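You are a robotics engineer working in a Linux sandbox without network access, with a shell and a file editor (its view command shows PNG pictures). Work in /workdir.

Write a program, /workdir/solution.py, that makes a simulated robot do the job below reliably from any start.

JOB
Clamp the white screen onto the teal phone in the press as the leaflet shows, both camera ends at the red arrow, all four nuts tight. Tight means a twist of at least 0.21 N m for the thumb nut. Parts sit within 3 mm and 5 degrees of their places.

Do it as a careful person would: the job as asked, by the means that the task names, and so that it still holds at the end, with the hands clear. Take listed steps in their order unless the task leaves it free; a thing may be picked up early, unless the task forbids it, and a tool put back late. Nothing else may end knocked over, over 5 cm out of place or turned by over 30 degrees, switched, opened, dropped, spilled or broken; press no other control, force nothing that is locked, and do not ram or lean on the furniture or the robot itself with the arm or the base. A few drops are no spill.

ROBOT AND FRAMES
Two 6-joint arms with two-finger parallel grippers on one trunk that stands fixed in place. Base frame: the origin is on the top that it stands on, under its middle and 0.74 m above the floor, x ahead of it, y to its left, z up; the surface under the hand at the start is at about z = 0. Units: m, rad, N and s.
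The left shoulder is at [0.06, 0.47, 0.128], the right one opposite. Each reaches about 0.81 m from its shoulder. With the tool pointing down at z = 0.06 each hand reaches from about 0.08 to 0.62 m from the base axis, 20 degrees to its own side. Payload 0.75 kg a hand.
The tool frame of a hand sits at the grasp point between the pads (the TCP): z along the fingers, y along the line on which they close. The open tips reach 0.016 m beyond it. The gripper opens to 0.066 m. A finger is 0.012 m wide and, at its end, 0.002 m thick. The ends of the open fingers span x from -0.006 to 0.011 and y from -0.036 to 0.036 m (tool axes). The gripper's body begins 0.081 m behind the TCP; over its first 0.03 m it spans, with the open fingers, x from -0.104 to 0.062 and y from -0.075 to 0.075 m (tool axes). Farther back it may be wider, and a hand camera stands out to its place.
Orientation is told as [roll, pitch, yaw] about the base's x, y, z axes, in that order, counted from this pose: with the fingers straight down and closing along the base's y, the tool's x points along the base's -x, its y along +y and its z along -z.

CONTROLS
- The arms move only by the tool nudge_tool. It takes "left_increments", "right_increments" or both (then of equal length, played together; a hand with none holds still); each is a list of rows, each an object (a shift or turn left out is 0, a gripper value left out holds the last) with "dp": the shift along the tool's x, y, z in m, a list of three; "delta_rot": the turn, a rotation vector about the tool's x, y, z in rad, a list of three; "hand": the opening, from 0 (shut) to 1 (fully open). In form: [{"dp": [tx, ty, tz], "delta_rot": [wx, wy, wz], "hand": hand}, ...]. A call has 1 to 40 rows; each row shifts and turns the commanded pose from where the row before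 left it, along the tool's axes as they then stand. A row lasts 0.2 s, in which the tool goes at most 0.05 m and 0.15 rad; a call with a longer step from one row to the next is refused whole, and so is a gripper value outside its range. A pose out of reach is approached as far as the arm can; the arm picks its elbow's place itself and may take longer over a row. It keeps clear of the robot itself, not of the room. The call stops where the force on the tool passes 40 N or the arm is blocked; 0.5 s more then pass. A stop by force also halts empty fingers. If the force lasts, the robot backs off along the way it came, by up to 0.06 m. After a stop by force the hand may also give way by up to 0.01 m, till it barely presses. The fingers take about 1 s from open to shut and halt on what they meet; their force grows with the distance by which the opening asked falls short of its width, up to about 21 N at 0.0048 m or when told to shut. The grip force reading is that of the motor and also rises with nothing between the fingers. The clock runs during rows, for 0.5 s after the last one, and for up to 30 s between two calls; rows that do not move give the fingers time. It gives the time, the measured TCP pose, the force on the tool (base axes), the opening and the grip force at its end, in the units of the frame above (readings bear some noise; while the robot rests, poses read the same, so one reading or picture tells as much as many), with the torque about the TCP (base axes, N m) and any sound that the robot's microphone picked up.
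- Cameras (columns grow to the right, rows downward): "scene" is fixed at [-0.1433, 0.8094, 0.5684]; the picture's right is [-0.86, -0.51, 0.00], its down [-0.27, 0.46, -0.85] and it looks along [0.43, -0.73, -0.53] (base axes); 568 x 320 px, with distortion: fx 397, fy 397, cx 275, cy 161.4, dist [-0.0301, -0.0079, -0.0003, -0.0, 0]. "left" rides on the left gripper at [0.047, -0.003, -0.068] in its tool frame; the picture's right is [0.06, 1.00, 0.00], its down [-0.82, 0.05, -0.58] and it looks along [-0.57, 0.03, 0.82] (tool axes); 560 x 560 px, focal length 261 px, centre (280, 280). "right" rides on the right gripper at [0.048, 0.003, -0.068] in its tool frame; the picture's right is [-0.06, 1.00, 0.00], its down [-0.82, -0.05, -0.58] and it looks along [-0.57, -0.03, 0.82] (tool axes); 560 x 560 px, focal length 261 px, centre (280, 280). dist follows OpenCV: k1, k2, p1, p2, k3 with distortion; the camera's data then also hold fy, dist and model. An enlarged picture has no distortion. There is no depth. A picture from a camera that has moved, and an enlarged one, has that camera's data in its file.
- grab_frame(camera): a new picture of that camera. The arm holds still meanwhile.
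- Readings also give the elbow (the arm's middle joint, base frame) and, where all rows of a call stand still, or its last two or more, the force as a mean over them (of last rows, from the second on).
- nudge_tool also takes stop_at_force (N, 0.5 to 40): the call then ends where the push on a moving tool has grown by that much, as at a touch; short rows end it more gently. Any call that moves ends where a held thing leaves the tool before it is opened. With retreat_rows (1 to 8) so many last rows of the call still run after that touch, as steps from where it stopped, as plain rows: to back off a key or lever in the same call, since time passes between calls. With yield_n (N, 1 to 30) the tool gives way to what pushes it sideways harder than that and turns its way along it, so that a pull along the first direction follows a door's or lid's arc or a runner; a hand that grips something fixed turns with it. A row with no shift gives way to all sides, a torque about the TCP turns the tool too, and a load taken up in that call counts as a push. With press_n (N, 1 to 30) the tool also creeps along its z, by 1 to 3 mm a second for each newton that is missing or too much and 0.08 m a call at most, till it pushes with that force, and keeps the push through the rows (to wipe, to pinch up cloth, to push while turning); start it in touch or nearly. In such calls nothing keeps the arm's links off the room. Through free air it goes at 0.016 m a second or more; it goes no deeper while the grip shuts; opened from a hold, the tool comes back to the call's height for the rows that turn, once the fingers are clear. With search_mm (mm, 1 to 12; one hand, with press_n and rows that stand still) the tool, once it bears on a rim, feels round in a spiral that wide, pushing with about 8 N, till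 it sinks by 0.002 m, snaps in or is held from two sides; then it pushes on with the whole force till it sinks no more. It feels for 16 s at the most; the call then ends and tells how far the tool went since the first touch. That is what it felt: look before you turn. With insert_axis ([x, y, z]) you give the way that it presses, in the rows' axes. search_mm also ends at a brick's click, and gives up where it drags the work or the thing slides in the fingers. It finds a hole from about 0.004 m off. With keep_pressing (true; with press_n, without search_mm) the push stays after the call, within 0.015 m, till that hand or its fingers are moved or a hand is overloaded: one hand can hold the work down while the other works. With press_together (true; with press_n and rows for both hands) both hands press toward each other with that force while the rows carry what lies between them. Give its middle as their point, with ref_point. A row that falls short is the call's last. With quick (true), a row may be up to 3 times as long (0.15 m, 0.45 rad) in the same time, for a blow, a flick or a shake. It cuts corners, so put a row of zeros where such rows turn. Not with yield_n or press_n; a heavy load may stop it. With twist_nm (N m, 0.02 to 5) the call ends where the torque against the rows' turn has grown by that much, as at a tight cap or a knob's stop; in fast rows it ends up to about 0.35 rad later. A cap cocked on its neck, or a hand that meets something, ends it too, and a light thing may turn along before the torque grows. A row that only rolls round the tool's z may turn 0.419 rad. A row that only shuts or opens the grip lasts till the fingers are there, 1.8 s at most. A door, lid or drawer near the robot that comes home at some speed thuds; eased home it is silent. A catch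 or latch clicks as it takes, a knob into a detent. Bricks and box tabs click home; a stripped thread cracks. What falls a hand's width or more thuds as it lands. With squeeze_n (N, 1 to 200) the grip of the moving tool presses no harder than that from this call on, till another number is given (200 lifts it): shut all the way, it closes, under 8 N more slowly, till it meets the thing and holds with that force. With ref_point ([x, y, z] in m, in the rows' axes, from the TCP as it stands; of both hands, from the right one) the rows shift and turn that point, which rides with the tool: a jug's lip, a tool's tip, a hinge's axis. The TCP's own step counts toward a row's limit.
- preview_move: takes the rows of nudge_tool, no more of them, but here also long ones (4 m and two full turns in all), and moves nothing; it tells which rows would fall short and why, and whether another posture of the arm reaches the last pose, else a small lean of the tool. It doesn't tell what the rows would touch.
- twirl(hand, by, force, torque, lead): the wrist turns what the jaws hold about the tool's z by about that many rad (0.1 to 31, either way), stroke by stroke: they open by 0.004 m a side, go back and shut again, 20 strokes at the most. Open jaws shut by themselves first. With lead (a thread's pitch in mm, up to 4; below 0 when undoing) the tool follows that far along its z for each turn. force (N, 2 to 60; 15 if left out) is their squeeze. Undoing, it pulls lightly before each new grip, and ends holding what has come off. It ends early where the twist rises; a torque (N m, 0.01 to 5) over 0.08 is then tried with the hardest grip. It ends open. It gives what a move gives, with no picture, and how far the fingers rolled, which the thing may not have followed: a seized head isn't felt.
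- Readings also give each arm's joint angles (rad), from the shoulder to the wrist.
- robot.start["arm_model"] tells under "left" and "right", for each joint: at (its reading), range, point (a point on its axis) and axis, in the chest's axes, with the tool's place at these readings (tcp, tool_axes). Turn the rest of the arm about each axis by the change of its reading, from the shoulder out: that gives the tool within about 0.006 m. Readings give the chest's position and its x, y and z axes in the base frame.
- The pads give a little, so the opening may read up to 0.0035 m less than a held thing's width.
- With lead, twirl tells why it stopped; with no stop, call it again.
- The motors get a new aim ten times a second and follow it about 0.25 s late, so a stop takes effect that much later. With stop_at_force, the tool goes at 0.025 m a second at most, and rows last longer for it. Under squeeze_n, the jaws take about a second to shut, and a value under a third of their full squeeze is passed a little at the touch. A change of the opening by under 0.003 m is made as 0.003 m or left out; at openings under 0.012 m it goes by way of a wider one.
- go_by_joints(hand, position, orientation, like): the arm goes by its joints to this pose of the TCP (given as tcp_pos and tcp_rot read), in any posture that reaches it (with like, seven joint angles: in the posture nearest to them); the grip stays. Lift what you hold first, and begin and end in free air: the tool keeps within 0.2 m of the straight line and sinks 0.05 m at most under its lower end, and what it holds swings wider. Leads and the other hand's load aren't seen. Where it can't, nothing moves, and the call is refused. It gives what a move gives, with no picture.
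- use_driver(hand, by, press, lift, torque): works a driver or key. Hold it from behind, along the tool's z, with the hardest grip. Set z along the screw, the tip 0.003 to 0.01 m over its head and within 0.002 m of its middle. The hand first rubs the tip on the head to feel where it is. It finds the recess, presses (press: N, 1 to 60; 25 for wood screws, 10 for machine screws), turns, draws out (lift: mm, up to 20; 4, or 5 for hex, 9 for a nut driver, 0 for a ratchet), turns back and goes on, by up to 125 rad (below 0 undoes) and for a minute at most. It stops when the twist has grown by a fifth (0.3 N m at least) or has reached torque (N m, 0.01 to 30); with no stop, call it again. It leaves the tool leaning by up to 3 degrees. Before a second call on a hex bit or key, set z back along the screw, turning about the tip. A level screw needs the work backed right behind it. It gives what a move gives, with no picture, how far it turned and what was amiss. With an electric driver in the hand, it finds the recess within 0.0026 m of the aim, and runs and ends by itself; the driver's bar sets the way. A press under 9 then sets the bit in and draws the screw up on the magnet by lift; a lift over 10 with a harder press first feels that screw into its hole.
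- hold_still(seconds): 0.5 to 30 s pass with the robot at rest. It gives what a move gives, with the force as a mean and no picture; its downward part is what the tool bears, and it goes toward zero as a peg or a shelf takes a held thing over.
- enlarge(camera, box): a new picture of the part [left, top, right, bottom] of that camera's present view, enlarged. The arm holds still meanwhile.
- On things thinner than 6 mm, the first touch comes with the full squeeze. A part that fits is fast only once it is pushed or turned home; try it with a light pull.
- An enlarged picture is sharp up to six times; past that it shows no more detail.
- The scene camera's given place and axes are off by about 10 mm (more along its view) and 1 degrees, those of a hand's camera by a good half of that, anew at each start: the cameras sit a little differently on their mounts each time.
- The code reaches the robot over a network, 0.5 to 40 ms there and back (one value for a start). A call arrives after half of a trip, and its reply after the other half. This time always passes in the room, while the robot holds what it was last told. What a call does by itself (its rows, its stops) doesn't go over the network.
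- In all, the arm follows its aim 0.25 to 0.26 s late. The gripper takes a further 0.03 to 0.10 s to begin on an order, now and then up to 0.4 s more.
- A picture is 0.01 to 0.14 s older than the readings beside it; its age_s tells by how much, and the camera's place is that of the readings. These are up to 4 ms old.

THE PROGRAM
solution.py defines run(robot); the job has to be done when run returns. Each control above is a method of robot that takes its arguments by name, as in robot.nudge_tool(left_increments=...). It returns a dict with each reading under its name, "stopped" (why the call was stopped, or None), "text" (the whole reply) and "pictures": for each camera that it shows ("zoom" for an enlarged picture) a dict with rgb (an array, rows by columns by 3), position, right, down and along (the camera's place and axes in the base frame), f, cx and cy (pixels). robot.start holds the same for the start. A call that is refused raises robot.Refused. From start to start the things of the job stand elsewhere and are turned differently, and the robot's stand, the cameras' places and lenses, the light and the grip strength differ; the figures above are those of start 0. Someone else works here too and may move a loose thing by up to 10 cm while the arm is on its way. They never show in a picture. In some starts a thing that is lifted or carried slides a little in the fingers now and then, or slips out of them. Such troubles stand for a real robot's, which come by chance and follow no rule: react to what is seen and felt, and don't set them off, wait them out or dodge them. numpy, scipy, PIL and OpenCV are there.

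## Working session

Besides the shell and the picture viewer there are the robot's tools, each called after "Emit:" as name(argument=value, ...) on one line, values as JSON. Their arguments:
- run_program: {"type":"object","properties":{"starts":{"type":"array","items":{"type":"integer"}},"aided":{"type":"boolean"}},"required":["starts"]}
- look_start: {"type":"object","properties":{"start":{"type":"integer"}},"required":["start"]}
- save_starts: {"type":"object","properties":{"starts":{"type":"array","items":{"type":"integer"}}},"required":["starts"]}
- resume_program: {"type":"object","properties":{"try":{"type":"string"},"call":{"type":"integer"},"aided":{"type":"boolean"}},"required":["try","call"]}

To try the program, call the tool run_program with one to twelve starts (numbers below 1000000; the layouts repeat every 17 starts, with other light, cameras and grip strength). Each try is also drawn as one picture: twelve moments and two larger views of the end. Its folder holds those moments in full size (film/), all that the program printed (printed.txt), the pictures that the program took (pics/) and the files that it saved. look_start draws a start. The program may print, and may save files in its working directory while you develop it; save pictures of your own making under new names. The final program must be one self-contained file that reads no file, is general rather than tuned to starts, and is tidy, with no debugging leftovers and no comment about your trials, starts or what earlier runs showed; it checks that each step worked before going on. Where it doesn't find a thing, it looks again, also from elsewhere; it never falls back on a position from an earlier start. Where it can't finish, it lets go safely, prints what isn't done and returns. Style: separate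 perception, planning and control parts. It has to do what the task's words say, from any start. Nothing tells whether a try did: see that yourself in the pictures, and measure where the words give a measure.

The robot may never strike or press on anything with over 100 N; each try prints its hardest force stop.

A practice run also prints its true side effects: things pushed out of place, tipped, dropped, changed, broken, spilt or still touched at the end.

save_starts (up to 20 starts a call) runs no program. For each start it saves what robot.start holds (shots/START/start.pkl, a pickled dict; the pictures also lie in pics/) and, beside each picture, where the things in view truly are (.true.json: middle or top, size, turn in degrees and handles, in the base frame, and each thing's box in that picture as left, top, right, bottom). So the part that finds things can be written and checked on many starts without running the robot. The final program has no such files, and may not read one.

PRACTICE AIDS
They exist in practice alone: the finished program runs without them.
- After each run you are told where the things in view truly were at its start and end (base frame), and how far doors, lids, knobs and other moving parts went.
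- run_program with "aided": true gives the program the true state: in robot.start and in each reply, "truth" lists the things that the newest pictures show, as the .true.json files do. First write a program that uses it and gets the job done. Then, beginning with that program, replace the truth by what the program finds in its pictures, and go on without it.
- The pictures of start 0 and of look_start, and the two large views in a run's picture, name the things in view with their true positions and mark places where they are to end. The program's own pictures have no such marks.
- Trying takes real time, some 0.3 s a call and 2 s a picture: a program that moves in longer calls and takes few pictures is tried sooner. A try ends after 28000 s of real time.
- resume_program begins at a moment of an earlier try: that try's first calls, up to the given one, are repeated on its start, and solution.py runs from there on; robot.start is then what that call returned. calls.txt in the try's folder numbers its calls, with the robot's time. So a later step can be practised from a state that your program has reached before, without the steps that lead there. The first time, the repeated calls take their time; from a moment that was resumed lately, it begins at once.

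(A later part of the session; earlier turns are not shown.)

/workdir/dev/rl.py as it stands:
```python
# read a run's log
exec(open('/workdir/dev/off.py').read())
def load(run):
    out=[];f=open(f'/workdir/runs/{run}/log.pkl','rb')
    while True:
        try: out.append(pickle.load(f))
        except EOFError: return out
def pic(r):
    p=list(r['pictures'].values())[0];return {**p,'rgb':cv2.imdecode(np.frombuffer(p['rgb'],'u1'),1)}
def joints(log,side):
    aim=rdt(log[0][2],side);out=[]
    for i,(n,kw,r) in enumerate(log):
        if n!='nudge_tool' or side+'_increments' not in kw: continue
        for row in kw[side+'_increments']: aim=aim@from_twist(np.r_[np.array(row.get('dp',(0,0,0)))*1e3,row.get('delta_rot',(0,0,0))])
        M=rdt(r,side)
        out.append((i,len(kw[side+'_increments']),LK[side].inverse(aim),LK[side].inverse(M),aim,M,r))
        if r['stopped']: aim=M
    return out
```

```bash
cd /workdir && cat src/f_control.py
```

```text
# ======================================================================================
# Control
# ======================================================================================

def tool_reading(reply, side):
    turn = Rotation.from_euler("xyz", reply[side + "_tcp_rot"]).as_matrix()
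    return pose(1000 * np.array(reply[side + "_tcp_pos"]), turn @ FINGERS_DOWN)


def camera_reading(picture):
    left, _, right = np.linalg.svd(np.c_[picture["right"], picture["down"], picture["along"]])
    return pose(1000 * np.array(picture["position"]), left @ right)


class Stopped(Trouble):
    """A move ended early."""


class Arm:
    """Moves one arm to true poses in spite of the friction in its soft joints.

    A joint comes to rest short of its aim by its friction band, so each is aimed that much
    beyond its goal, and higher by what it gives under the `load`. The robot takes only steps from
    its last aim, which it does not report; `aim` is the estimate of that, with the variance
    `doubt` for each joint.
    """

    BANDS = np.array([0.003, 0.007, 0.008, 0.003, 0.004, 0.005])
    BANDS_PER_TORQUE = np.array([0.0015, 0, 0, 0])
    GIVE_PER_TORQUE = np.array([0.0042, 0.006, 0.015, 0.015])

    def __init__(self, robot, side, calibration):
        self.robot, self.side, self.calibration = robot, side, calibration
        self.linkage = calibration.linkages[side]
        self.reply = self.q = self.gap = self.aim = self.doubt = None
        self.load = 0.0
        self.read(robot.start)
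        self.take_aim_as_reached()

    def read(self, reply):
        self.reply = reply
        self.q = self.linkage.inverse(tool_reading(reply, self.side))
        self.gap = 1000 * reply[self.side + "_finger_gap"]

    def take_aim_as_reached(self):
        self.aim, self.doubt = self.linkage.forward(self.q), np.full(6, 0.01 ** 2)

    def tool(self):
        return self.calibration.tool(self.side, self.q)

    def lead(self):
        return self.linkage.inverse(self.aim) - self.q

    def joints(self, tool):
        q = self.calibration.joints(self.side, tool)
        if q is None:
            raise Trouble(f"a pose is out of the {self.side} arm's reach")
        return q

    def send(self, rows, **options):
        for first in range(0, len(rows), 40):
            try:
                self.read(self.robot.nudge_tool(
                    **{self.side + "_increments": rows[first:first + 40]}, **options))
                short = "out of reach" in self.reply["text"] and "the arm fell short"
                reason = self.reply["stopped"] or short
            except self.robot.Refused as refusal:
                reason = f"a move was refused: {refusal}"
            if reason:
                self.take_aim_as_reached()
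                raise Stopped(reason)

    def rows_to(self, q):
        """The rows that take the aim straight to these joint angles."""
        aim = self.linkage.forward(q)
        shift, turn = aim[:3, 3] - self.aim[:3, 3], to_twist(inv(self.aim) @ aim)[3:]
        count = int(np.ceil(max(norm(shift) / 48, norm(turn) / 0.145, 1)))
        axes = [self.aim[:3, :3] @ cv2.Rodrigues(turn * k / count)[0] for k in range(count)]
        self.aim = aim
        return [{"dp": (shift @ axis / count / 1000).tolist(), "delta_rot": (turn / count).tolist()}
                for axis in axes]

    def friction(self, q):
        """The middle and the half width of the range of leads in which each joint stays put."""
        loaded = self.linkage.gravity_torques(q, (0, 0, 0, self.load))
        total = loaded + self.linkage.gravity_torques(q)
        return (np.r_[0, -self.GIVE_PER_TORQUE * loaded, 0],
                self.BANDS + np.r_[0, self.BANDS_PER_TORQUE * abs(total), 0])

    def lead_for(self, path):
        """The lead that brings the joints to the last of these angles, and which of them move."""
        middle, bands = self.friction(path[-1])
        ways = path[-1] - np.array([*path[::-1], self.q])
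        heading = np.array([way[np.argmax(abs(way) > 2 * band) or -1]
                            for way, band in zip(ways.T, bands)])
        moving = abs(heading) > 0.001
        return np.where(moving, middle + bands * np.sign(heading),
                        self.lead().clip(middle - bands, middle + bands)), moving

    def follow(self, path, gap=None, touching=False, **options):
        """Passes through these joint angles and comes to rest at the last.

        In free air the slack is taken up first, so that all joints set off together.
        """
        start, (lead, moving) = self.q, self.lead_for(path)
        leads = [self.lead_for(path[:k + 1])[0] for k in range(len(path))]
        aims = list(np.add(path, leads))
        if not touching and abs(leads[0] - self.lead()).max() > 0.012:
            aims.insert(0, start + leads[0])
        rows = [row for q in aims for row in self.rows_to(q)] + [{}]
        if gap is not None:
            rows[0]["hand"] = gap / WIDE_OPEN
        self.send(rows, **options)
        if not touching:
            middle, bands = self.friction(self.q)
            slid = moving & (abs(self.q - start) > 0.004)
            travel = norm((path[-1] - start) * (1, 2, 2, 1, 1, 1))
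            self.doubt += (0.0015 * travel + 0.001) ** 2
            gain = np.where(slid, self.doubt / (self.doubt + (0.0012 + 0.2 * bands) ** 2), 0)
            likely = np.clip(self.lead() - gain * (self.lead() - lead),
                             middle - 1.8 * bands, middle + 1.8 * bands)
            self.aim = self.linkage.forward(self.q + likely)
            self.doubt *= 1 - gain

    def glide(self, tool, step=12.0, **options):
        """Goes straight to a pose, by about `step` for each row."""
        start = self.tool()
        shift, turn = (tool - start)[:3, 3], to_twist(inv(start) @ tool)[3:]
        count = int(np.ceil(max(norm(shift) / step, norm(turn) / 0.1, 1)))
        tools = [shifted(start @ from_twist(np.r_[0, 0, 0, share * turn]), share * shift)
                 for share in np.linspace(0, 1, count + 1)[1:]]
        self.follow([self.joints(between) for between in tools], **options)

    def approach(self, tool, tolerance):
        """Comes down to a pose from above, anew while it ends farther off to a side than that."""
        for attempt in range(4):
            if attempt or norm((self.tool() - tool)[:3, 3] / (4, 4, 14)) > 1:
                self.glide(raised(tool, 8))
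            self.glide(tool, 4.0)
            if norm((self.tool() - tool)[:2, 3]) < tolerance * (1 + attempt / 5):
                return

    def haul(self, tools):
        """Takes the hand through these poses against a load, aiming farther ahead while it lags."""
        ahead = np.zeros(3)
        for tool in (*tools, *[tools[-1]] * 12):
            self.follow([self.joints(shifted(tool, ahead))], touching=True)
            lag = (tool - self.tool())[:3, 3]
            if tool is tools[-1] and norm(lag[:2]) < 2:
                return
            ahead += lag * min(0.5, 4 / norm(lag))

    def roll(self, angle, pitch=0.0, **options):
        """Turns the last joint alone, and follows a thread of this pitch along its axis."""
        angle = np.clip(self.q[5] + angle, -2.95, 2.95) - self.q[5]
        count, sink = int(abs(angle) / 0.4) + 1, pitch * angle / TURN
        self.aim = self.aim @ level_pose(0, 0, sink, angle)
        row = {"dp": [0, 0, sink / count / 1000], "delta_rot": [0, 0, angle / count]}
        self.send([row] * count + [{}], **options)

    def twist(self):
        """The torque with which the last joint turns the hand on, in N m."""
        return -tool_reading(self.reply, self.side)[:3, 2] @ self.reply[self.side + "_ft_torque"]

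    def lift(self, height, step=12.0, **options):
        """Goes straight up by that much, or as far as the arm reaches."""
        for share in (1, 0.8, 0.6, 0.4):
            tool = raised(self.tool(), share * height)
            q = self.calibration.joints(self.side, tool)
            if q is not None and q[2] > Linkage.ELBOW_BEND + 0.2:
                return self.glide(tool, step, **options)
        raise Trouble(f"the {self.side} arm cannot lift its hand")

    def feel_in(self, width, force):
        """Feels in a spiral for the opening under what the hand holds; True if it sank in."""
        down = (self.tool()[:3, :3].T @ (0, 0, -1)).tolist()
        try:
            self.send([{}] * 3, press_n=force, search_mm=width, insert_axis=down)
        except Stopped as stop:
            return "sank" in str(stop)
        self.take_aim_as_reached()
        return False

    def relax(self):
        """Takes the strain out of the joints, so that the hand stops leaning on what it holds."""
        self.send(self.rows_to(self.q) + [{}])

    def set_gap(self, gap, **options):
        self.send([{"hand": float(np.clip(gap / WIDE_OPEN, 0, 1))}, {}], **options)

    def picture(self, box=None):
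        """A view from the hand's camera at rest, enlarged to a box of pixels if one is given."""
        self.send([{}])
        if box is None:
            picture = self.robot.grab_frame(camera=self.side)["pictures"][self.side]
        else:
            picture = self.robot.enlarge(camera=self.side, box=box)["pictures"]["zoom"]
        return View(picture, self.side, self.q, self.gap)
```

```bash
cd /workdir && cat src/d_world.py
```

```text
@dataclass(eq=False)
class Part:
    """A thing of the job: loose at `place`, fitted at `seat` in the press's frame, or in the
    fingers at `hold` in the tool's frame."""
    kind: Kind
    place: np.ndarray
    seat: np.ndarray = None
    hold: np.ndarray = None

    def fallen(self):
        """Whether it leans, or lies on something else than such things do at first."""
        return tilt_of(self.place) > 0.05 or abs(self.place[2, 3] - self.kind.rest) > 4

    def tipped(self):
        return self.place[2, 2] < 0.5


class World:
    """What the robot believes about the press and the parts, kept up from pictures."""

    def __init__(self, calibration):
        self.calibration = calibration
        self.table_colours = {}
        self.fixtures = {STAND: np.eye(4)}
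        self.parts = []
        self.has_press = False

    def prepare(self, view):
        return view.prepare(self.table_colours[view.side], self.calibration.mount(view.side))

    def carried(self):
        return next((part for part in self.parts if part.hold is not None), None)

    def loose(self, kind):
        return [part for part in self.parts
                if part.seat is None and part.hold is None and part.kind is kind]

    def fitted(self, kind=None):
        return [part for part in self.parts if part.seat is not None and kind in (None, part.kind)]

    def free_seats(self, kind):
        return [seat for seat in seats_of(kind)
                if all(norm((part.seat - seat)[:2, 3]) > 20 for part in self.fitted(kind))]

    def missing(self, kind):
        return len(self.free_seats(kind)) > len(self.loose(kind))

    def forget(self, kind):
        self.parts = [part for part in self.parts if part not in self.loose(kind)]

    def place_of(self, part):
        return part.place if part.seat is None else self.calibration.press() @ part.seat

    def things(self, without=()):
        """The kind and pose of everything that stands on the table."""
        things = [*self.fixtures.items(), *((part.kind, self.place_of(part)) for part in self.parts
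                                            if part.hold is None and part not in without)]
        if self.has_press and BASE not in without:
            things.append((BASE, self.calibration.press()))
        return things

    def room_at(self, points, without=()):
        """How far points are from the things on the table; negative inside one."""
        return np.min([kind.shape.distance(transform(inv(place), points))
                       for kind, place in self.things(without)], axis=0)

    def matcher(self, view, shape, without=()):
        """A matcher that knows what is in the way."""
        into, part = inv(self.calibration.camera(view)), self.carried()
        screens = [(kind.shape, into @ place) for kind, place in self.things(without)]
        if part:
            screens.append((part.kind.shape, inv(self.calibration.mount(view.side)) @ part.hold))
        return Matcher(view, shape, screens)

    def candidates(self, views, kind, height, without=(), grounds=(TABLE, CYAN)):
        """Guesses at a kind over several views, best first, clear of what is known to be there."""
        things = [(other.shape, inv(place)) for other, place in self.things(without)]
        found = []
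        for view in views:
            camera = self.calibration.camera(view)

            def allowed(points):
                return ~np.any([shape.hides(transform(into, camera[:3, 3]),
                                            transform(into, points), 2.0)
                                for shape, into in things], axis=0)
            found += [(score - norm(place[:3, 3] - camera[:3, 3]) / 2000, place, view)
                      for score, place in guesses(view, camera, kind, height, allowed, grounds)]
        return [entry[1:] for entry in sorted(found, key=lambda entry: -entry[0])]

    def learn_mount(self, view):
        """Learns where a camera sits on its hand from how it sees the fingers."""
        def predict(state):
            return inv(self.calibration.mount(view.side, state))
        view.prepare(self.table_colours[view.side])
        expected, covariance, _ = self.calibration.expect(view.side, predict)
        sighting = Matcher(view, fingers_shape(view.gap)).locate(expected, covariance)
        if sighting is not None and sighting.good():
            self.calibration.learn(predict, sighting, spread(0.1, 0.1, 0.002, 0.002))

    def _press_from(self, view):
        calibration = self.calibration
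        return lambda state: inv(calibration.camera(view, state)) @ calibration.press(state)

    def sight_press(self, view):
        """The press's pose as this view has it, or None; the calibration learns from it."""
        predict = self._press_from(view)
        expected, covariance, jitter = self.calibration.expect(view.side, predict)
        shape = CLOSED_PRESS if self.fitted(PLATE) else BASE.shape
        sighting = self.matcher(view, shape, [BASE]).locate(expected, 2 * covariance)
        if sighting is None or not sighting.good(0.1, 0.6):
            return None
        self.calibration.learn(predict, sighting, jitter)
        return self.calibration.camera(view) @ sighting.place

    def find_press(self, views):
        """Looks for the bare press anywhere in these views."""
        for place, view in self.candidates(views, BASE, 0)[:8]:
            camera = self.calibration.camera(view)
            _, covariance, _ = self.calibration.expect(
                view.side, lambda state: inv(self.calibration.camera(view, state)) @ place)
            matcher = self.matcher(view, BASE.shape)
            sighting = best_of(matcher.locate(inv(camera) @ place @ level_pose(0, 0, 0, turn),
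                                              0.3 * covariance + spread(6, 3, 0.01, 0.06))
                               for turn in (0, np.pi))
            if sighting and sighting.good(0.4, 0.6):
                self.calibration.loosen_press(100, 0.5, camera @ sighting.place)
                predict = self._press_from(view)
                self.calibration.learn(predict, sighting,
                                       self.calibration.expect(view.side, predict)[2])
                self.has_press = True
                return True
        return False

    def find_arrow(self, views):
        """Turns the press's frame so that -x is the end where these views show the red arrow."""
        votes = 0.0
        for view, end in itertools.product(views, (1, -1)):
            place = inv(self.calibration.camera(view)) @ self.calibration.press()
            spots = np.c_[ARROW * end, np.full(len(ARROW), BASE_TOP)]
            votes += end * view.look_up(0, place[None], spots, [2 + RED])[0].mean()
        if votes < 0:
            turned = self.calibration.press() @ level_pose(0, 0, 0, np.pi)
            self.calibration.loosen_press(0, 0, turned)
        return abs(votes) > 1.5

    def find_leaflet(self, views):
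        """Looks for the leaflet's board, which faces the robot and has to be kept clear of."""
        found, shape = self.fixtures.pop(LEAFLET, None), LEAFLET.shape
        poses = np.array([level_pose(x, y, 0, yaw) for x in range(400, 760, 10)
                          for y in range(-280, 290, 16) for yaw in np.arange(-0.6, 0.61, 0.06)])
        intos = [inv(self.calibration.camera(view)) for view in views]
        scores = sum(view.look_up(2, into @ poses, shape.patches, [2 + shape.colours])[0].mean(1)
                     for view, into in zip(views, intos))
        place, best = poses[scores.argmax()], 0.0
        for view in views:
            sighting = self.sight(view, LEAFLET, [place], spread(9, 3, 0.015, 0.04))
            if sighting and sighting.seen * sighting.support > best:
                best = sighting.seen * sighting.support
                found = levelled(sighting.place, 0)
        if found is not None:
            self.fixtures[LEAFLET] = found
        return found is not None

    def find_mat(self, views):
        """Looks for the mat under the phone's parts, where nothing else should be set down."""
        spots = grid(range(0, 700, 10), range(-640, 641, 10))
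        votes = sum(view.look_up(0, inv(self.calibration.camera(view))[None],
                                 np.c_[spots, np.full(len(spots), 4)], [2 + CYAN])[0, 0] > 0.7
                    for view in views)
        spots = spots[votes > 1]
        if len(spots) > 100:
            spots = spots[norm(spots - np.median(spots, axis=0), axis=1) < 240]
            middle, (length, width), angle = cv2.minAreaRect(spots.astype(np.float32))
            yaw = np.radians(angle if length > width else angle + 90)
            self.fixtures[MAT] = level_pose(*middle, 0, yaw)

    def sight(self, view, kind, places, covariance, without=()):
        """The best sighting of a thing near any of these poses, in the base frame, or None.

        The covariance is along the base frame's axes.
        """
        matcher, camera = self.matcher(view, kind.shape, without), self.calibration.camera(view)
        turns = [adjoint(pose(rotation=place[:3, :3].T)) for place in places]
        sighting = best_of(matcher.locate(inv(camera) @ place, turn @ covariance @ turn.T)
                           for place, turn in zip(places, turns))
        if sighting is None or not sighting.good(support=0.42):
            return None
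        sighting.place = camera @ sighting.place
        return sighting

    def sight_loose(self, view, part):
        """A sighting of a loose part about where and how it is believed to lie, or None."""
        kind = part.kind
        if not part.tipped():
            return self.sight(view, kind, lookalikes(kind, part.place),
                              spread(2, 1.5, 0.012, kind.spin(2)), [part])
        sighting = self.sight(view, kind, [part.place], spread(3, 1.5, 0.06, 0.15), [part])
        if sighting:
            sighting.merit += 0.2  # Its faces look alike, so another attitude must do far better.
        return sighting

    def sight_fallen(self, view, part):
        """A sighting of a loose part near its place, however it lies there, or None."""
        kind, places = part.kind, lookalikes(part.kind, part.place)
        if kind not in SMALL:
            return self.sight(view, kind, places, spread(8, 8, 0.15, 0.1), [part])
        foot, sightings = kind.foot(part.place), []
        for attitude, lean in itertools.product(attitudes(kind), (0.02, 0.15)):
            places = [kind.set_at(foot, rot_z(yaw) @ attitude) for yaw in np.arange(
                0, TURN if abs(attitude[2, 2]) < 0.9 else kind.period or 0.1, TURN / 12)]
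            sighting = self.sight(view, kind, places, spread(3.5, 2, lean, 0.2), [part])
            if (sighting and sighting.good(0.5, 0.7)
                    and kind.bottom(sighting.place) > max(foot[2] - 8, -4)
                    and self.room_at(transform(sighting.place, [kind.middle]), [part]) > 3):
                sightings.append(sighting)
        return best_of(sightings)

    def examine(self, view, part):
        """Measures in a close view where and how a loose part lies; False if it is not there."""
        kind, sighting = part.kind, self.sight_loose(view, part)
        if (sighting is None or sighting.support < (0.85 if kind in SMALL else 0.75)
                or abs((sighting.place - part.place)[2, 3]) > 3):
            note("DOUBT", kind.name, show(sighting))
            sighting = best_of([sighting, self.sight_fallen(view, part)])
            note("FOUND", show(sighting), sighting and (kind.foot(sighting.place), sighting.place[2, :3]))
        if sighting is None or sighting.support < 0.6:
            return False
        part.place = settled(kind, nearest_turn(kind, sighting.place, part.place))
        return True

    def suspects(self, view, kind):
        """Poses at which a view suggests a fallen thing, on the table or on anything else."""
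        grounds, places = [label for label in range(HIDDEN) if label != kind.anchor[1]], []
        step, count = (7, 3) if kind in SMALL else (14, 1)
        for height in range(0, 57, step):
            for place, _ in self.candidates([view], kind, height, (), grounds)[:count]:
                under, over = self.room_at(place[:3, 3] + np.outer((-4, 4), (0, 0, 1)))
                if kind not in SMALL or (over > 0 and (under < 0 or height == 0)
                                         and not self.explains(view, kind, place)):
                    places.append(place)
        return places

    def explains(self, view, kind, place):
        """Whether a known thing of this kind stands on the line of sight through a pose."""
        eye = self.calibration.camera(view)[:3, 3]
        beyond = eye + 2 * (transform(place, [kind.anchor[0]]) - eye)
        return any(kind.shape.hides(transform(into, eye), transform(into, beyond), 1.0)[0]
                   for into in (inv(other) for same, other in self.things() if same is kind))

    def adopt(self, part):
        """Takes in a part that has been found, loose or in a seat; False if it is known already."""
        kind, foot = part.kind, part.kind.foot(part.place)
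        if any(other.kind is kind and norm(kind.foot(self.place_of(other)) - foot) < 14
               for other in self.parts):
            return False
        for seat in self.free_seats(kind):
            goal = self.calibration.press() @ seat
            offset = inv(goal) @ nearest_turn(kind, part.place, goal)
            if norm(offset[:2, 3]) < 2.8 and abs(yaw_of(offset)) < 0.08 and not part.tipped():
                part.seat = raised(seat, offset[2, 3]) if kind is NUT else seat
        self.parts.append(part)
        return True

    def sight_held(self, view):
        """Measures how the carried part sits in the fingers; False if it is not to be seen."""
        part, mount = self.carried(), self.calibration.mount(view.side)
        kind, matcher = part.kind, Matcher(view, part.kind.shape)
        sighting = None
        for covariance in (spread(1.5, 1.5, 0.025, kind.spin(2)), spread(4, 5, 0.12, kind.spin(4))):
            sighting = best_of([sighting, matcher.locate(inv(mount) @ part.hold, covariance)])
            if sighting and sighting.support > 0.85:
                break
        if sighting is None or sighting.seen < 0.2 or sighting.support < 0.5:
            return False
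        part.hold = mount @ sighting.place
        return True

    def sight_stud(self, view, seat):
        """The press's pose, shifted to agree with how this view shows the stud under a seat."""
        camera, press = self.calibration.camera(view), self.calibration.press()
        stud = press @ level_pose(*seat[:2, 3])
        sighting = self.matcher(view, STUD_END, [BASE]).locate(inv(camera) @ stud,
                                                              spread(1.2, 0.4, 0.001, 0.001))
        if sighting is None or not sighting.good(0.3, 0.6):
            return None
        top = (0, 0, STUD_TOP)
        return shifted(press, transform(camera @ sighting.place, top) - transform(stud, top))

    def sight_nut(self, view, nut):
        """Measures a nut's place on its stud, and its height and turn there; False if unseen."""
        camera, place = self.calibration.camera(view), self.place_of(nut)
        matcher = Matcher(view, NUT.shape)
        sighting = best_of(matcher.locate(inv(camera) @ place @ level_pose(0, 0, -0.5, turn),
                                          spread(1.8, 1.2, 0.012, 0.09))
                           for turn in (0, 0.17, 0.35))
        if sighting is None or sighting.seen < 0.3 or sighting.support < 0.5:
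            return False
        nut.place = levelled(camera @ sighting.place)
        nut.seat = level_pose(*nut.seat[:2, 3], nut.place[2, 3],
                              yaw_of(inv(self.calibration.press()) @ nut.place))
        return True

    def in_plain_sight(self, view, part):
        camera = self.calibration.camera(view)
        if not overlooks(camera, part.place[:3, 3], 330):
            return False
        _, _, share = self.matcher(view, part.kind.shape, [part]).visible(inv(camera) @ part.place)
        return share > 0.9

    def scan(self, views, kind):
        """Brings the loose things of a kind up to date from these views, but for fallen ones."""
        known, found = [part for part in self.loose(kind) if not part.fallen()], []
        fallen = [part.place for part in self.loose(kind) if part.fallen()]
        for place, view in self.candidates(views, kind, kind.rest, known)[:30]:
            eye = self.calibration.camera(view)[:3, 3]
            sight_line = place[:3, 3] - eye
            if any(norm(np.cross(other[:3, 3] - eye, sight_line)) / norm(sight_line)
                   < kind.radius + 0.02 * norm(sight_line) for other in found):
                continue
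            starts = lookalikes(kind, place)
            if kind is BLOCK:
                starts += lookalikes(kind, place @ level_pose(0, 0, 0, TURN / 8))
            starts += [part.place for part in known if overlaps(kind, part.place, place)]
            covariance = spread(3, 2, 0.012, kind.spin(6, 0.25))
            sighting = self.sight(view, kind, starts, covariance, known)
            if sighting and sighting.seen > 0.5:
                place = levelled(sighting.place, kind.rest)
                if (not any(overlaps(kind, other, place) for other in found + fallen)
                        and self.room_at(transform(place, [kind.middle]), known) > 5):
                    found.append(place)
                if kind not in SMALL:
                    break
        for part in known:
            same = [k for k, place in enumerate(found) if overlaps(kind, part.place, place)]
            plain = [view for view in views if self.in_plain_sight(view, part)]
            if same:
                part.place = nearest_turn(kind, found.pop(same[0]), part.place)
            elif found and kind not in SMALL or plain and not self.sight_loose(plain[0], part):
                self.parts.remove(part)
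        self.parts += [Part(kind, place) for place in found]


def overlaps(kind, place, other):
    return norm((kind.foot(place) - kind.foot(other))[:2]) < min(kind.radius + 6, 40)


def settled(kind, place):
    """A pose made to rest on a level surface, unless it clearly leans."""
    rotation = at_rest(kind, place[:3, :3])
    if norm(rotation[2] - place[2, :3]) > (0.05 if kind not in SMALL else 0.1):
        return place
    return pose(transform(place, kind.middle) - rotation @ kind.middle, rotation)


def lookalikes(kind, place):
    """A pose, and those turns of it that differ only in detail."""
    count = {BLOCK: 4, PHONE: 2, SCREEN: 2}.get(kind, 1)
    return [place @ level_pose(0, 0, 0, k * TURN / count) for k in range(count)]


def nearest_turn(kind, place, like):
    """Of the poses in which a thing looks as at `place`, the one turned most like `like`."""
    if kind is SLEEVE and place[:3, 2] @ like[:3, 2] < 0:
        place = place @ pose((0, 0, SLEEVE_HEIGHT), rot_y(np.pi))
    turn = wrap(yaw_of(inv(place) @ like))
    return place @ level_pose(0, 0, 0, turn - wrap(turn, kind.period) if kind.period else turn)
```

```bash
cd /workdir && cat tmp/o.sh; cat tmp/v.py; bash tmp/o.sh 039_start19 400 700 | cut -c1-220 | head -150
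```

```text
#!/bin/bash
# o.sh RUN first last [grep]
grep -v "ODD nudge_tool None" /workdir/runs/$1/out.txt | awk -F'[][ ]' -v a=$2 -v b=$3 '$2>=a && $2<=b' | grep -E "${4:-.}" | sed 's/array//g;s/  */ /g;s/(the readings.*//;s/; the commanded.*//' | cut -c1-140
# v.py RUN ncols size idx...   (idx = call number as in out.txt; shows the last picture at or before it)
exec(open('/workdir/dev/rl.py').read())
import re
run=sys.argv[1];log=load(run);off=int(re.findall(r'\[(\d+) ',open(f'/workdir/runs/{run}/out.txt').readline())[0]) if '_RESUME = (' in open(f'/workdir/runs/{run}/solution.py').read() else 0
if off: off=int(re.findall(r'_RESUME = \((\d+)',open(f'/workdir/runs/{run}/solution.py').read())[0])
S=int(sys.argv[3]);ims=[]
for a in sys.argv[4:]:
    i=min(int(a)-off,len(log)-1)
    while not log[i][2]['pictures']: i-=1
    im=cv2.resize(np.ascontiguousarray(pic(log[i][2])['rgb'][::-1,::-1]),(S,S),interpolation=cv2.INTER_AREA);im=(255*(im/255)**.8).astype('u1')
    cv2.putText(im,str(i+off),(5,25),0,0.8,(255,0,0),2);ims.append(im)
montage(ims,int(sys.argv[2]))
[400 533s] press [-0.07 0.17 -0.87 0.08 0.13 -0.03]
[402 534s] hold [-0. -0.01 -0.02 0.03 -0.05 0. ] gap 16.1 
[402 534s] ready [-1.31 -0.79 48.86 -0.12 0.11 0.34] [ 2.28 -0.08 24.18]
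[403 535s] above [ 0.35 0.9 40.7 0.06 0.03 -0.24]
[404 537s] try [ 0.61 0.61 28.8 0.1 0.2 0.17]
[404 537s] in [ 0.61 0.61 28.8 0.1 0.2 0.17]
[405 539s] down [ 0.95 -1.79 0.33 -0.34 -0.02 0.16]
[408 543s] checkpoint
[410 544s] RESULT sleeve sup 0.92 col 1.00 seen 0.81 [-0.63 0.63 2.7 -0.48 0.18 -0. ]
[410 544s] checkpoint
[410 544s] PLAN sleeve right cost 0.02 tilt 0 seat [ 417.17 -109.83]
[414 552s] change [0.92 1.59 0. ] [ 0. 0. -0.]
[417 555s] change [1.74 1.8 1.01] [0. 0. 0.]
[419 558s] take sleeve at [ 270.6 -398.64 1.01] err [ 1. 0.21 0.63 -0.31 0.05 0.25]
[423 563s] hold [-0.55 0.07 -0.29 -0.03 -0.06 0. ] gap 16.8 
[424 566s] arrived [ 1.13 -0.86 -7. -1. 0.41 -0.48] bend 0.99
[426 567s] hold [ 0.08 -0.03 -0.12 0.11 0.07 0. ] gap 16.8 
[428 568s] press [-0.33 0.63 -0.13 -0.01 -0.06 -0.01]
[431 570s] press [ 0.08 0.39 0.11 0.02 -0.09 -0. ]
[433 571s] hold [ 0.02 0. -0.01 0.01 0. 0. ] gap 16.8 
[433 571s] ready [ 0.08 -1.26 45.13 -0.71 0.06 0.29] [ 2.73 0.04 26.34]
[436 575s] above [-0.54 -0.4 39.65 -0.16 0.38 -0.17]
[437 576s] try [ 0.49 -0.73 26.76 -0.14 -0.09 0.17]
[437 576s] in [ 0.49 -0.73 26.76 -0.14 -0.09 0.17]
[438 578s] down [ 0.25 3.54 11.65 0.96 -0.92 -0.15]
[441 582s] checkpoint
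[443 583s] RESULT sleeve sup 0.95 col 1.00 seen 0.80 [ 0.33 -0.3 2.16 0.24 0.12 -0. ]
[443 583s] checkpoint
[443 583s] PLAN sleeve right cost 2.16 tilt 30 seat [417.2 63.65]
[446 593s] change [0.79 1.4 0. ] [0. 0. 0.]
[449 597s] change [1.32 1.83 0.3 ] [-0. 0. 0.]
[452 600s] take sleeve at [ 137.02 -358.85 0.3 ] err [ 0.31 -0.2 -0.15 -0.13 0.11 -0.22]
[456 605s] hold [-0.31 0.03 -0.93 -0.09 0.65 -0.05] gap 16.6 
[457 611s] arrived [ -1.26 -2.01 -12.14 -1.34 0.56 -0.1 ] bend 0.75
[459 612s] hold [-0.07 0.46 -0.34 -1.07 -0.49 -0.6 ] gap 16.6 
[461 613s] press False
[461 613s] TROUBLE the press is not where it was
[466 623s] hold [-0.15 -0.05 0.2 0.05 0.01 0.03] gap 16.6 
[468 627s] put down [ 137.2 -358.96 -0. ] [-0. -0. 1.] [ 0.18 -0.08 0.26 -0.16 -0.08 -0.17]
[471 631s] PLAN sleeve right cost 2.16 tilt 30 seat [417.2 63.65]
[474 639s] change [ 0.11 -1.47 0. ] [ 0. -0. -0.]
[475 641s] TROUBLE the arm fell short
[481 650s] check press [ 0.48 -0.14 0. 0. 0. 0.1 ] [(([365., -20., 28.]), -90.0, 0, [0.0, 0.056])]
[481 650s] PLAN sleeve right cost 2.86 tilt 30 seat [417.53 63.6 ]
[484 661s] change [-1.41 1.02 0. ] [ 0. 0. -0.]
[487 664s] change [-1.04 1.54 0.54] [ 0. -0. 0.]
[489 667s] take sleeve at [ 136.28 -358.89 0.54] err [ 0.17 -0.52 0.23 0.06 -0.23 -0.49]
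[493 671s] hold [ 0.04 0.11 0.1 -0.19 0.45 -0.11] gap 16.1 
[494 678s] arrived [ -1.22 -1.95 -12.51 -1.2 0.86 0.11] bend 0.75
[496 678s] hold [ 0.07 0.12 -0.21 -0.15 0.06 -0.08] gap 16.1 
[498 679s] press False
[498 679s] TROUBLE the press is not where it was
[503 689s] hold [-0.06 0.06 0.24 -0.18 0.27 -0.1 ] gap 16.1 
[505 693s] put down [ 136.54 -359.04 -0. ] [ 0. -0. 1.] [ 0.28 -0.08 0.08 -0.25 0.07 0.02]
[508 697s] PLAN sleeve right cost 3.52 tilt 30 seat [417.53 63.6 ]
[511 706s] change [ 1.56 -2.37 -0. ] [ 0. 0. -0.]
[512 708s] TROUBLE the arm fell short
[518 717s] check press [-0.05 -0.15 0. 0. 0. 0.08] [(([365., -20., 28.]), -90.0, 0, [0.0, 0.056])]
[521 720s] search sleeve [374.83 -28.73]
[521 720s] suspect sleeve [ 529.3 -138. 0. ]
[523 723s] DOUBT sleeve None
[523 723s] FOUND None None
[523 723s] suspect sleeve [531.3 34. 0. ]
[525 726s] DOUBT sleeve None
[525 726s] FOUND None None
[525 726s] suspect sleeve [531.3 56. 0. ]
[527 729s] DOUBT sleeve None
[527 729s] FOUND None None
[530 734s] search sleeve [380. -80.]
[530 734s] suspect sleeve [ 529.3 -154. 0. ]
[532 738s] DOUBT sleeve None
[532 738s] FOUND None None
[532 738s] suspect sleeve [531.3 -6. 0. ]
[534 741s] DOUBT sleeve None
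[534 741s] FOUND None None
[534 741s] suspect sleeve [ 403.3 -186. 7. ]
[536 745s] DOUBT sleeve None
[536 745s] FOUND None None
[540 756s] search sleeve [380. 80.]
[540 756s] suspect sleeve [ 487.3 -166. 0. ]
[542 760s] DOUBT sleeve None
[542 760s] FOUND None None
[542 760s] suspect sleeve [ 471.3 -168. 0. ]
[544 763s] DOUBT sleeve None
[544 763s] FOUND None None
[544 763s] suspect sleeve [ 405.3 -178. 0. ]
[546 766s] DOUBT sleeve None
[546 766s] FOUND None None
[550 780s] search sleeve [220. -80.]
[550 780s] suspect sleeve [ 395.3 -190. 0. ]
[552 782s] DOUBT sleeve None
[552 782s] FOUND sup 0.79 col 1.00 seen 0.76 (([ 403.27, -187.07, 2.51]), ([-0.96, -0.01, 0.27]))
[552 782s] TROUBLE no arm can bring a sleeve to its seat
[558 789s] search sleeve [224.91 -85.34]
[558 789s] suspect sleeve [519.3 124. 0. ]
[560 791s] DOUBT sleeve None
[560 791s] FOUND None None
[560 791s] suspect sleeve [519.3 142. 0. ]
[562 794s] DOUBT sleeve None
[562 794s] FOUND None None
[565 799s] search sleeve [220. -80.]
[565 799s] suspect sleeve [519.3 140. 0. ]
[567 800s] DOUBT sleeve None
[567 800s] FOUND None None
[567 800s] suspect sleeve [519.3 124. 0. ]
[569 804s] DOUBT sleeve None
[569 804s] FOUND None None
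[569 804s] suspect sleeve [ 391.3 -186. 0. ]
[571 807s] DOUBT sleeve None
[571 807s] FOUND None None
[574 813s] search sleeve [ 220. -240.]
[574 813s] suspect sleeve [ 519.3 -106. 0. ]
[576 815s] DOUBT sleeve None
[576 815s] FOUND None None
[576 815s] suspect sleeve [519.3 -74. 0. ]
[578 819s] DOUBT sleeve None
[578 819s] FOUND None None
[578 819s] suspect sleeve [519.3 -90. 0. ]
[580 822s] DOUBT sleeve None
[580 822s] FOUND None None
[583 829s] search sleeve [380. -80.]
[583 829s] suspect sleeve [529.3 -36. 0. ]
[585 832s] DOUBT sleeve None
[585 832s] FOUND None None
[585 832s] suspect sleeve [529.3 -20. 0. ]
[587 835s] DOUBT sleeve None
[587 835s] FOUND None None
[587 835s] suspect sleeve [ 403.3 -188. 7. ]
[589 839s] DOUBT sleeve None
[589 839s] FOUND None None
[592 846s] search sleeve [ 60. -80.]
[592 846s] suspect sleeve [ 17.3 -64. 0. ]
[594 848s] DOUBT sleeve None
[594 848s] FOUND None None
[594 848s] suspect sleeve [ 33.3 -60. 0. ]
[596 851s] DOUBT sleeve None
[596 851s] FOUND None None
[596 851s] suspect sleeve [ 43.3 -48. 0. ]
[598 855s] DOUBT sleeve None
[598 855s] FOUND None None
[601 866s] search sleeve [224.91 -85.34]
[601 866s] suspect sleeve [ -38.7 -160. 0. ]
[603 868s] DOUBT sleeve None
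[603 868s] FOUND None None
[603 868s] suspect sleeve [-36.7 -66. 0. ]
[605 871s] DOUBT sleeve None
[605 871s] FOUND None None
[605 871s] suspect sleeve [-44.7 -80. 0. ]
[607 874s] DOUBT sleeve None
[607 874s] FOUND None None
```

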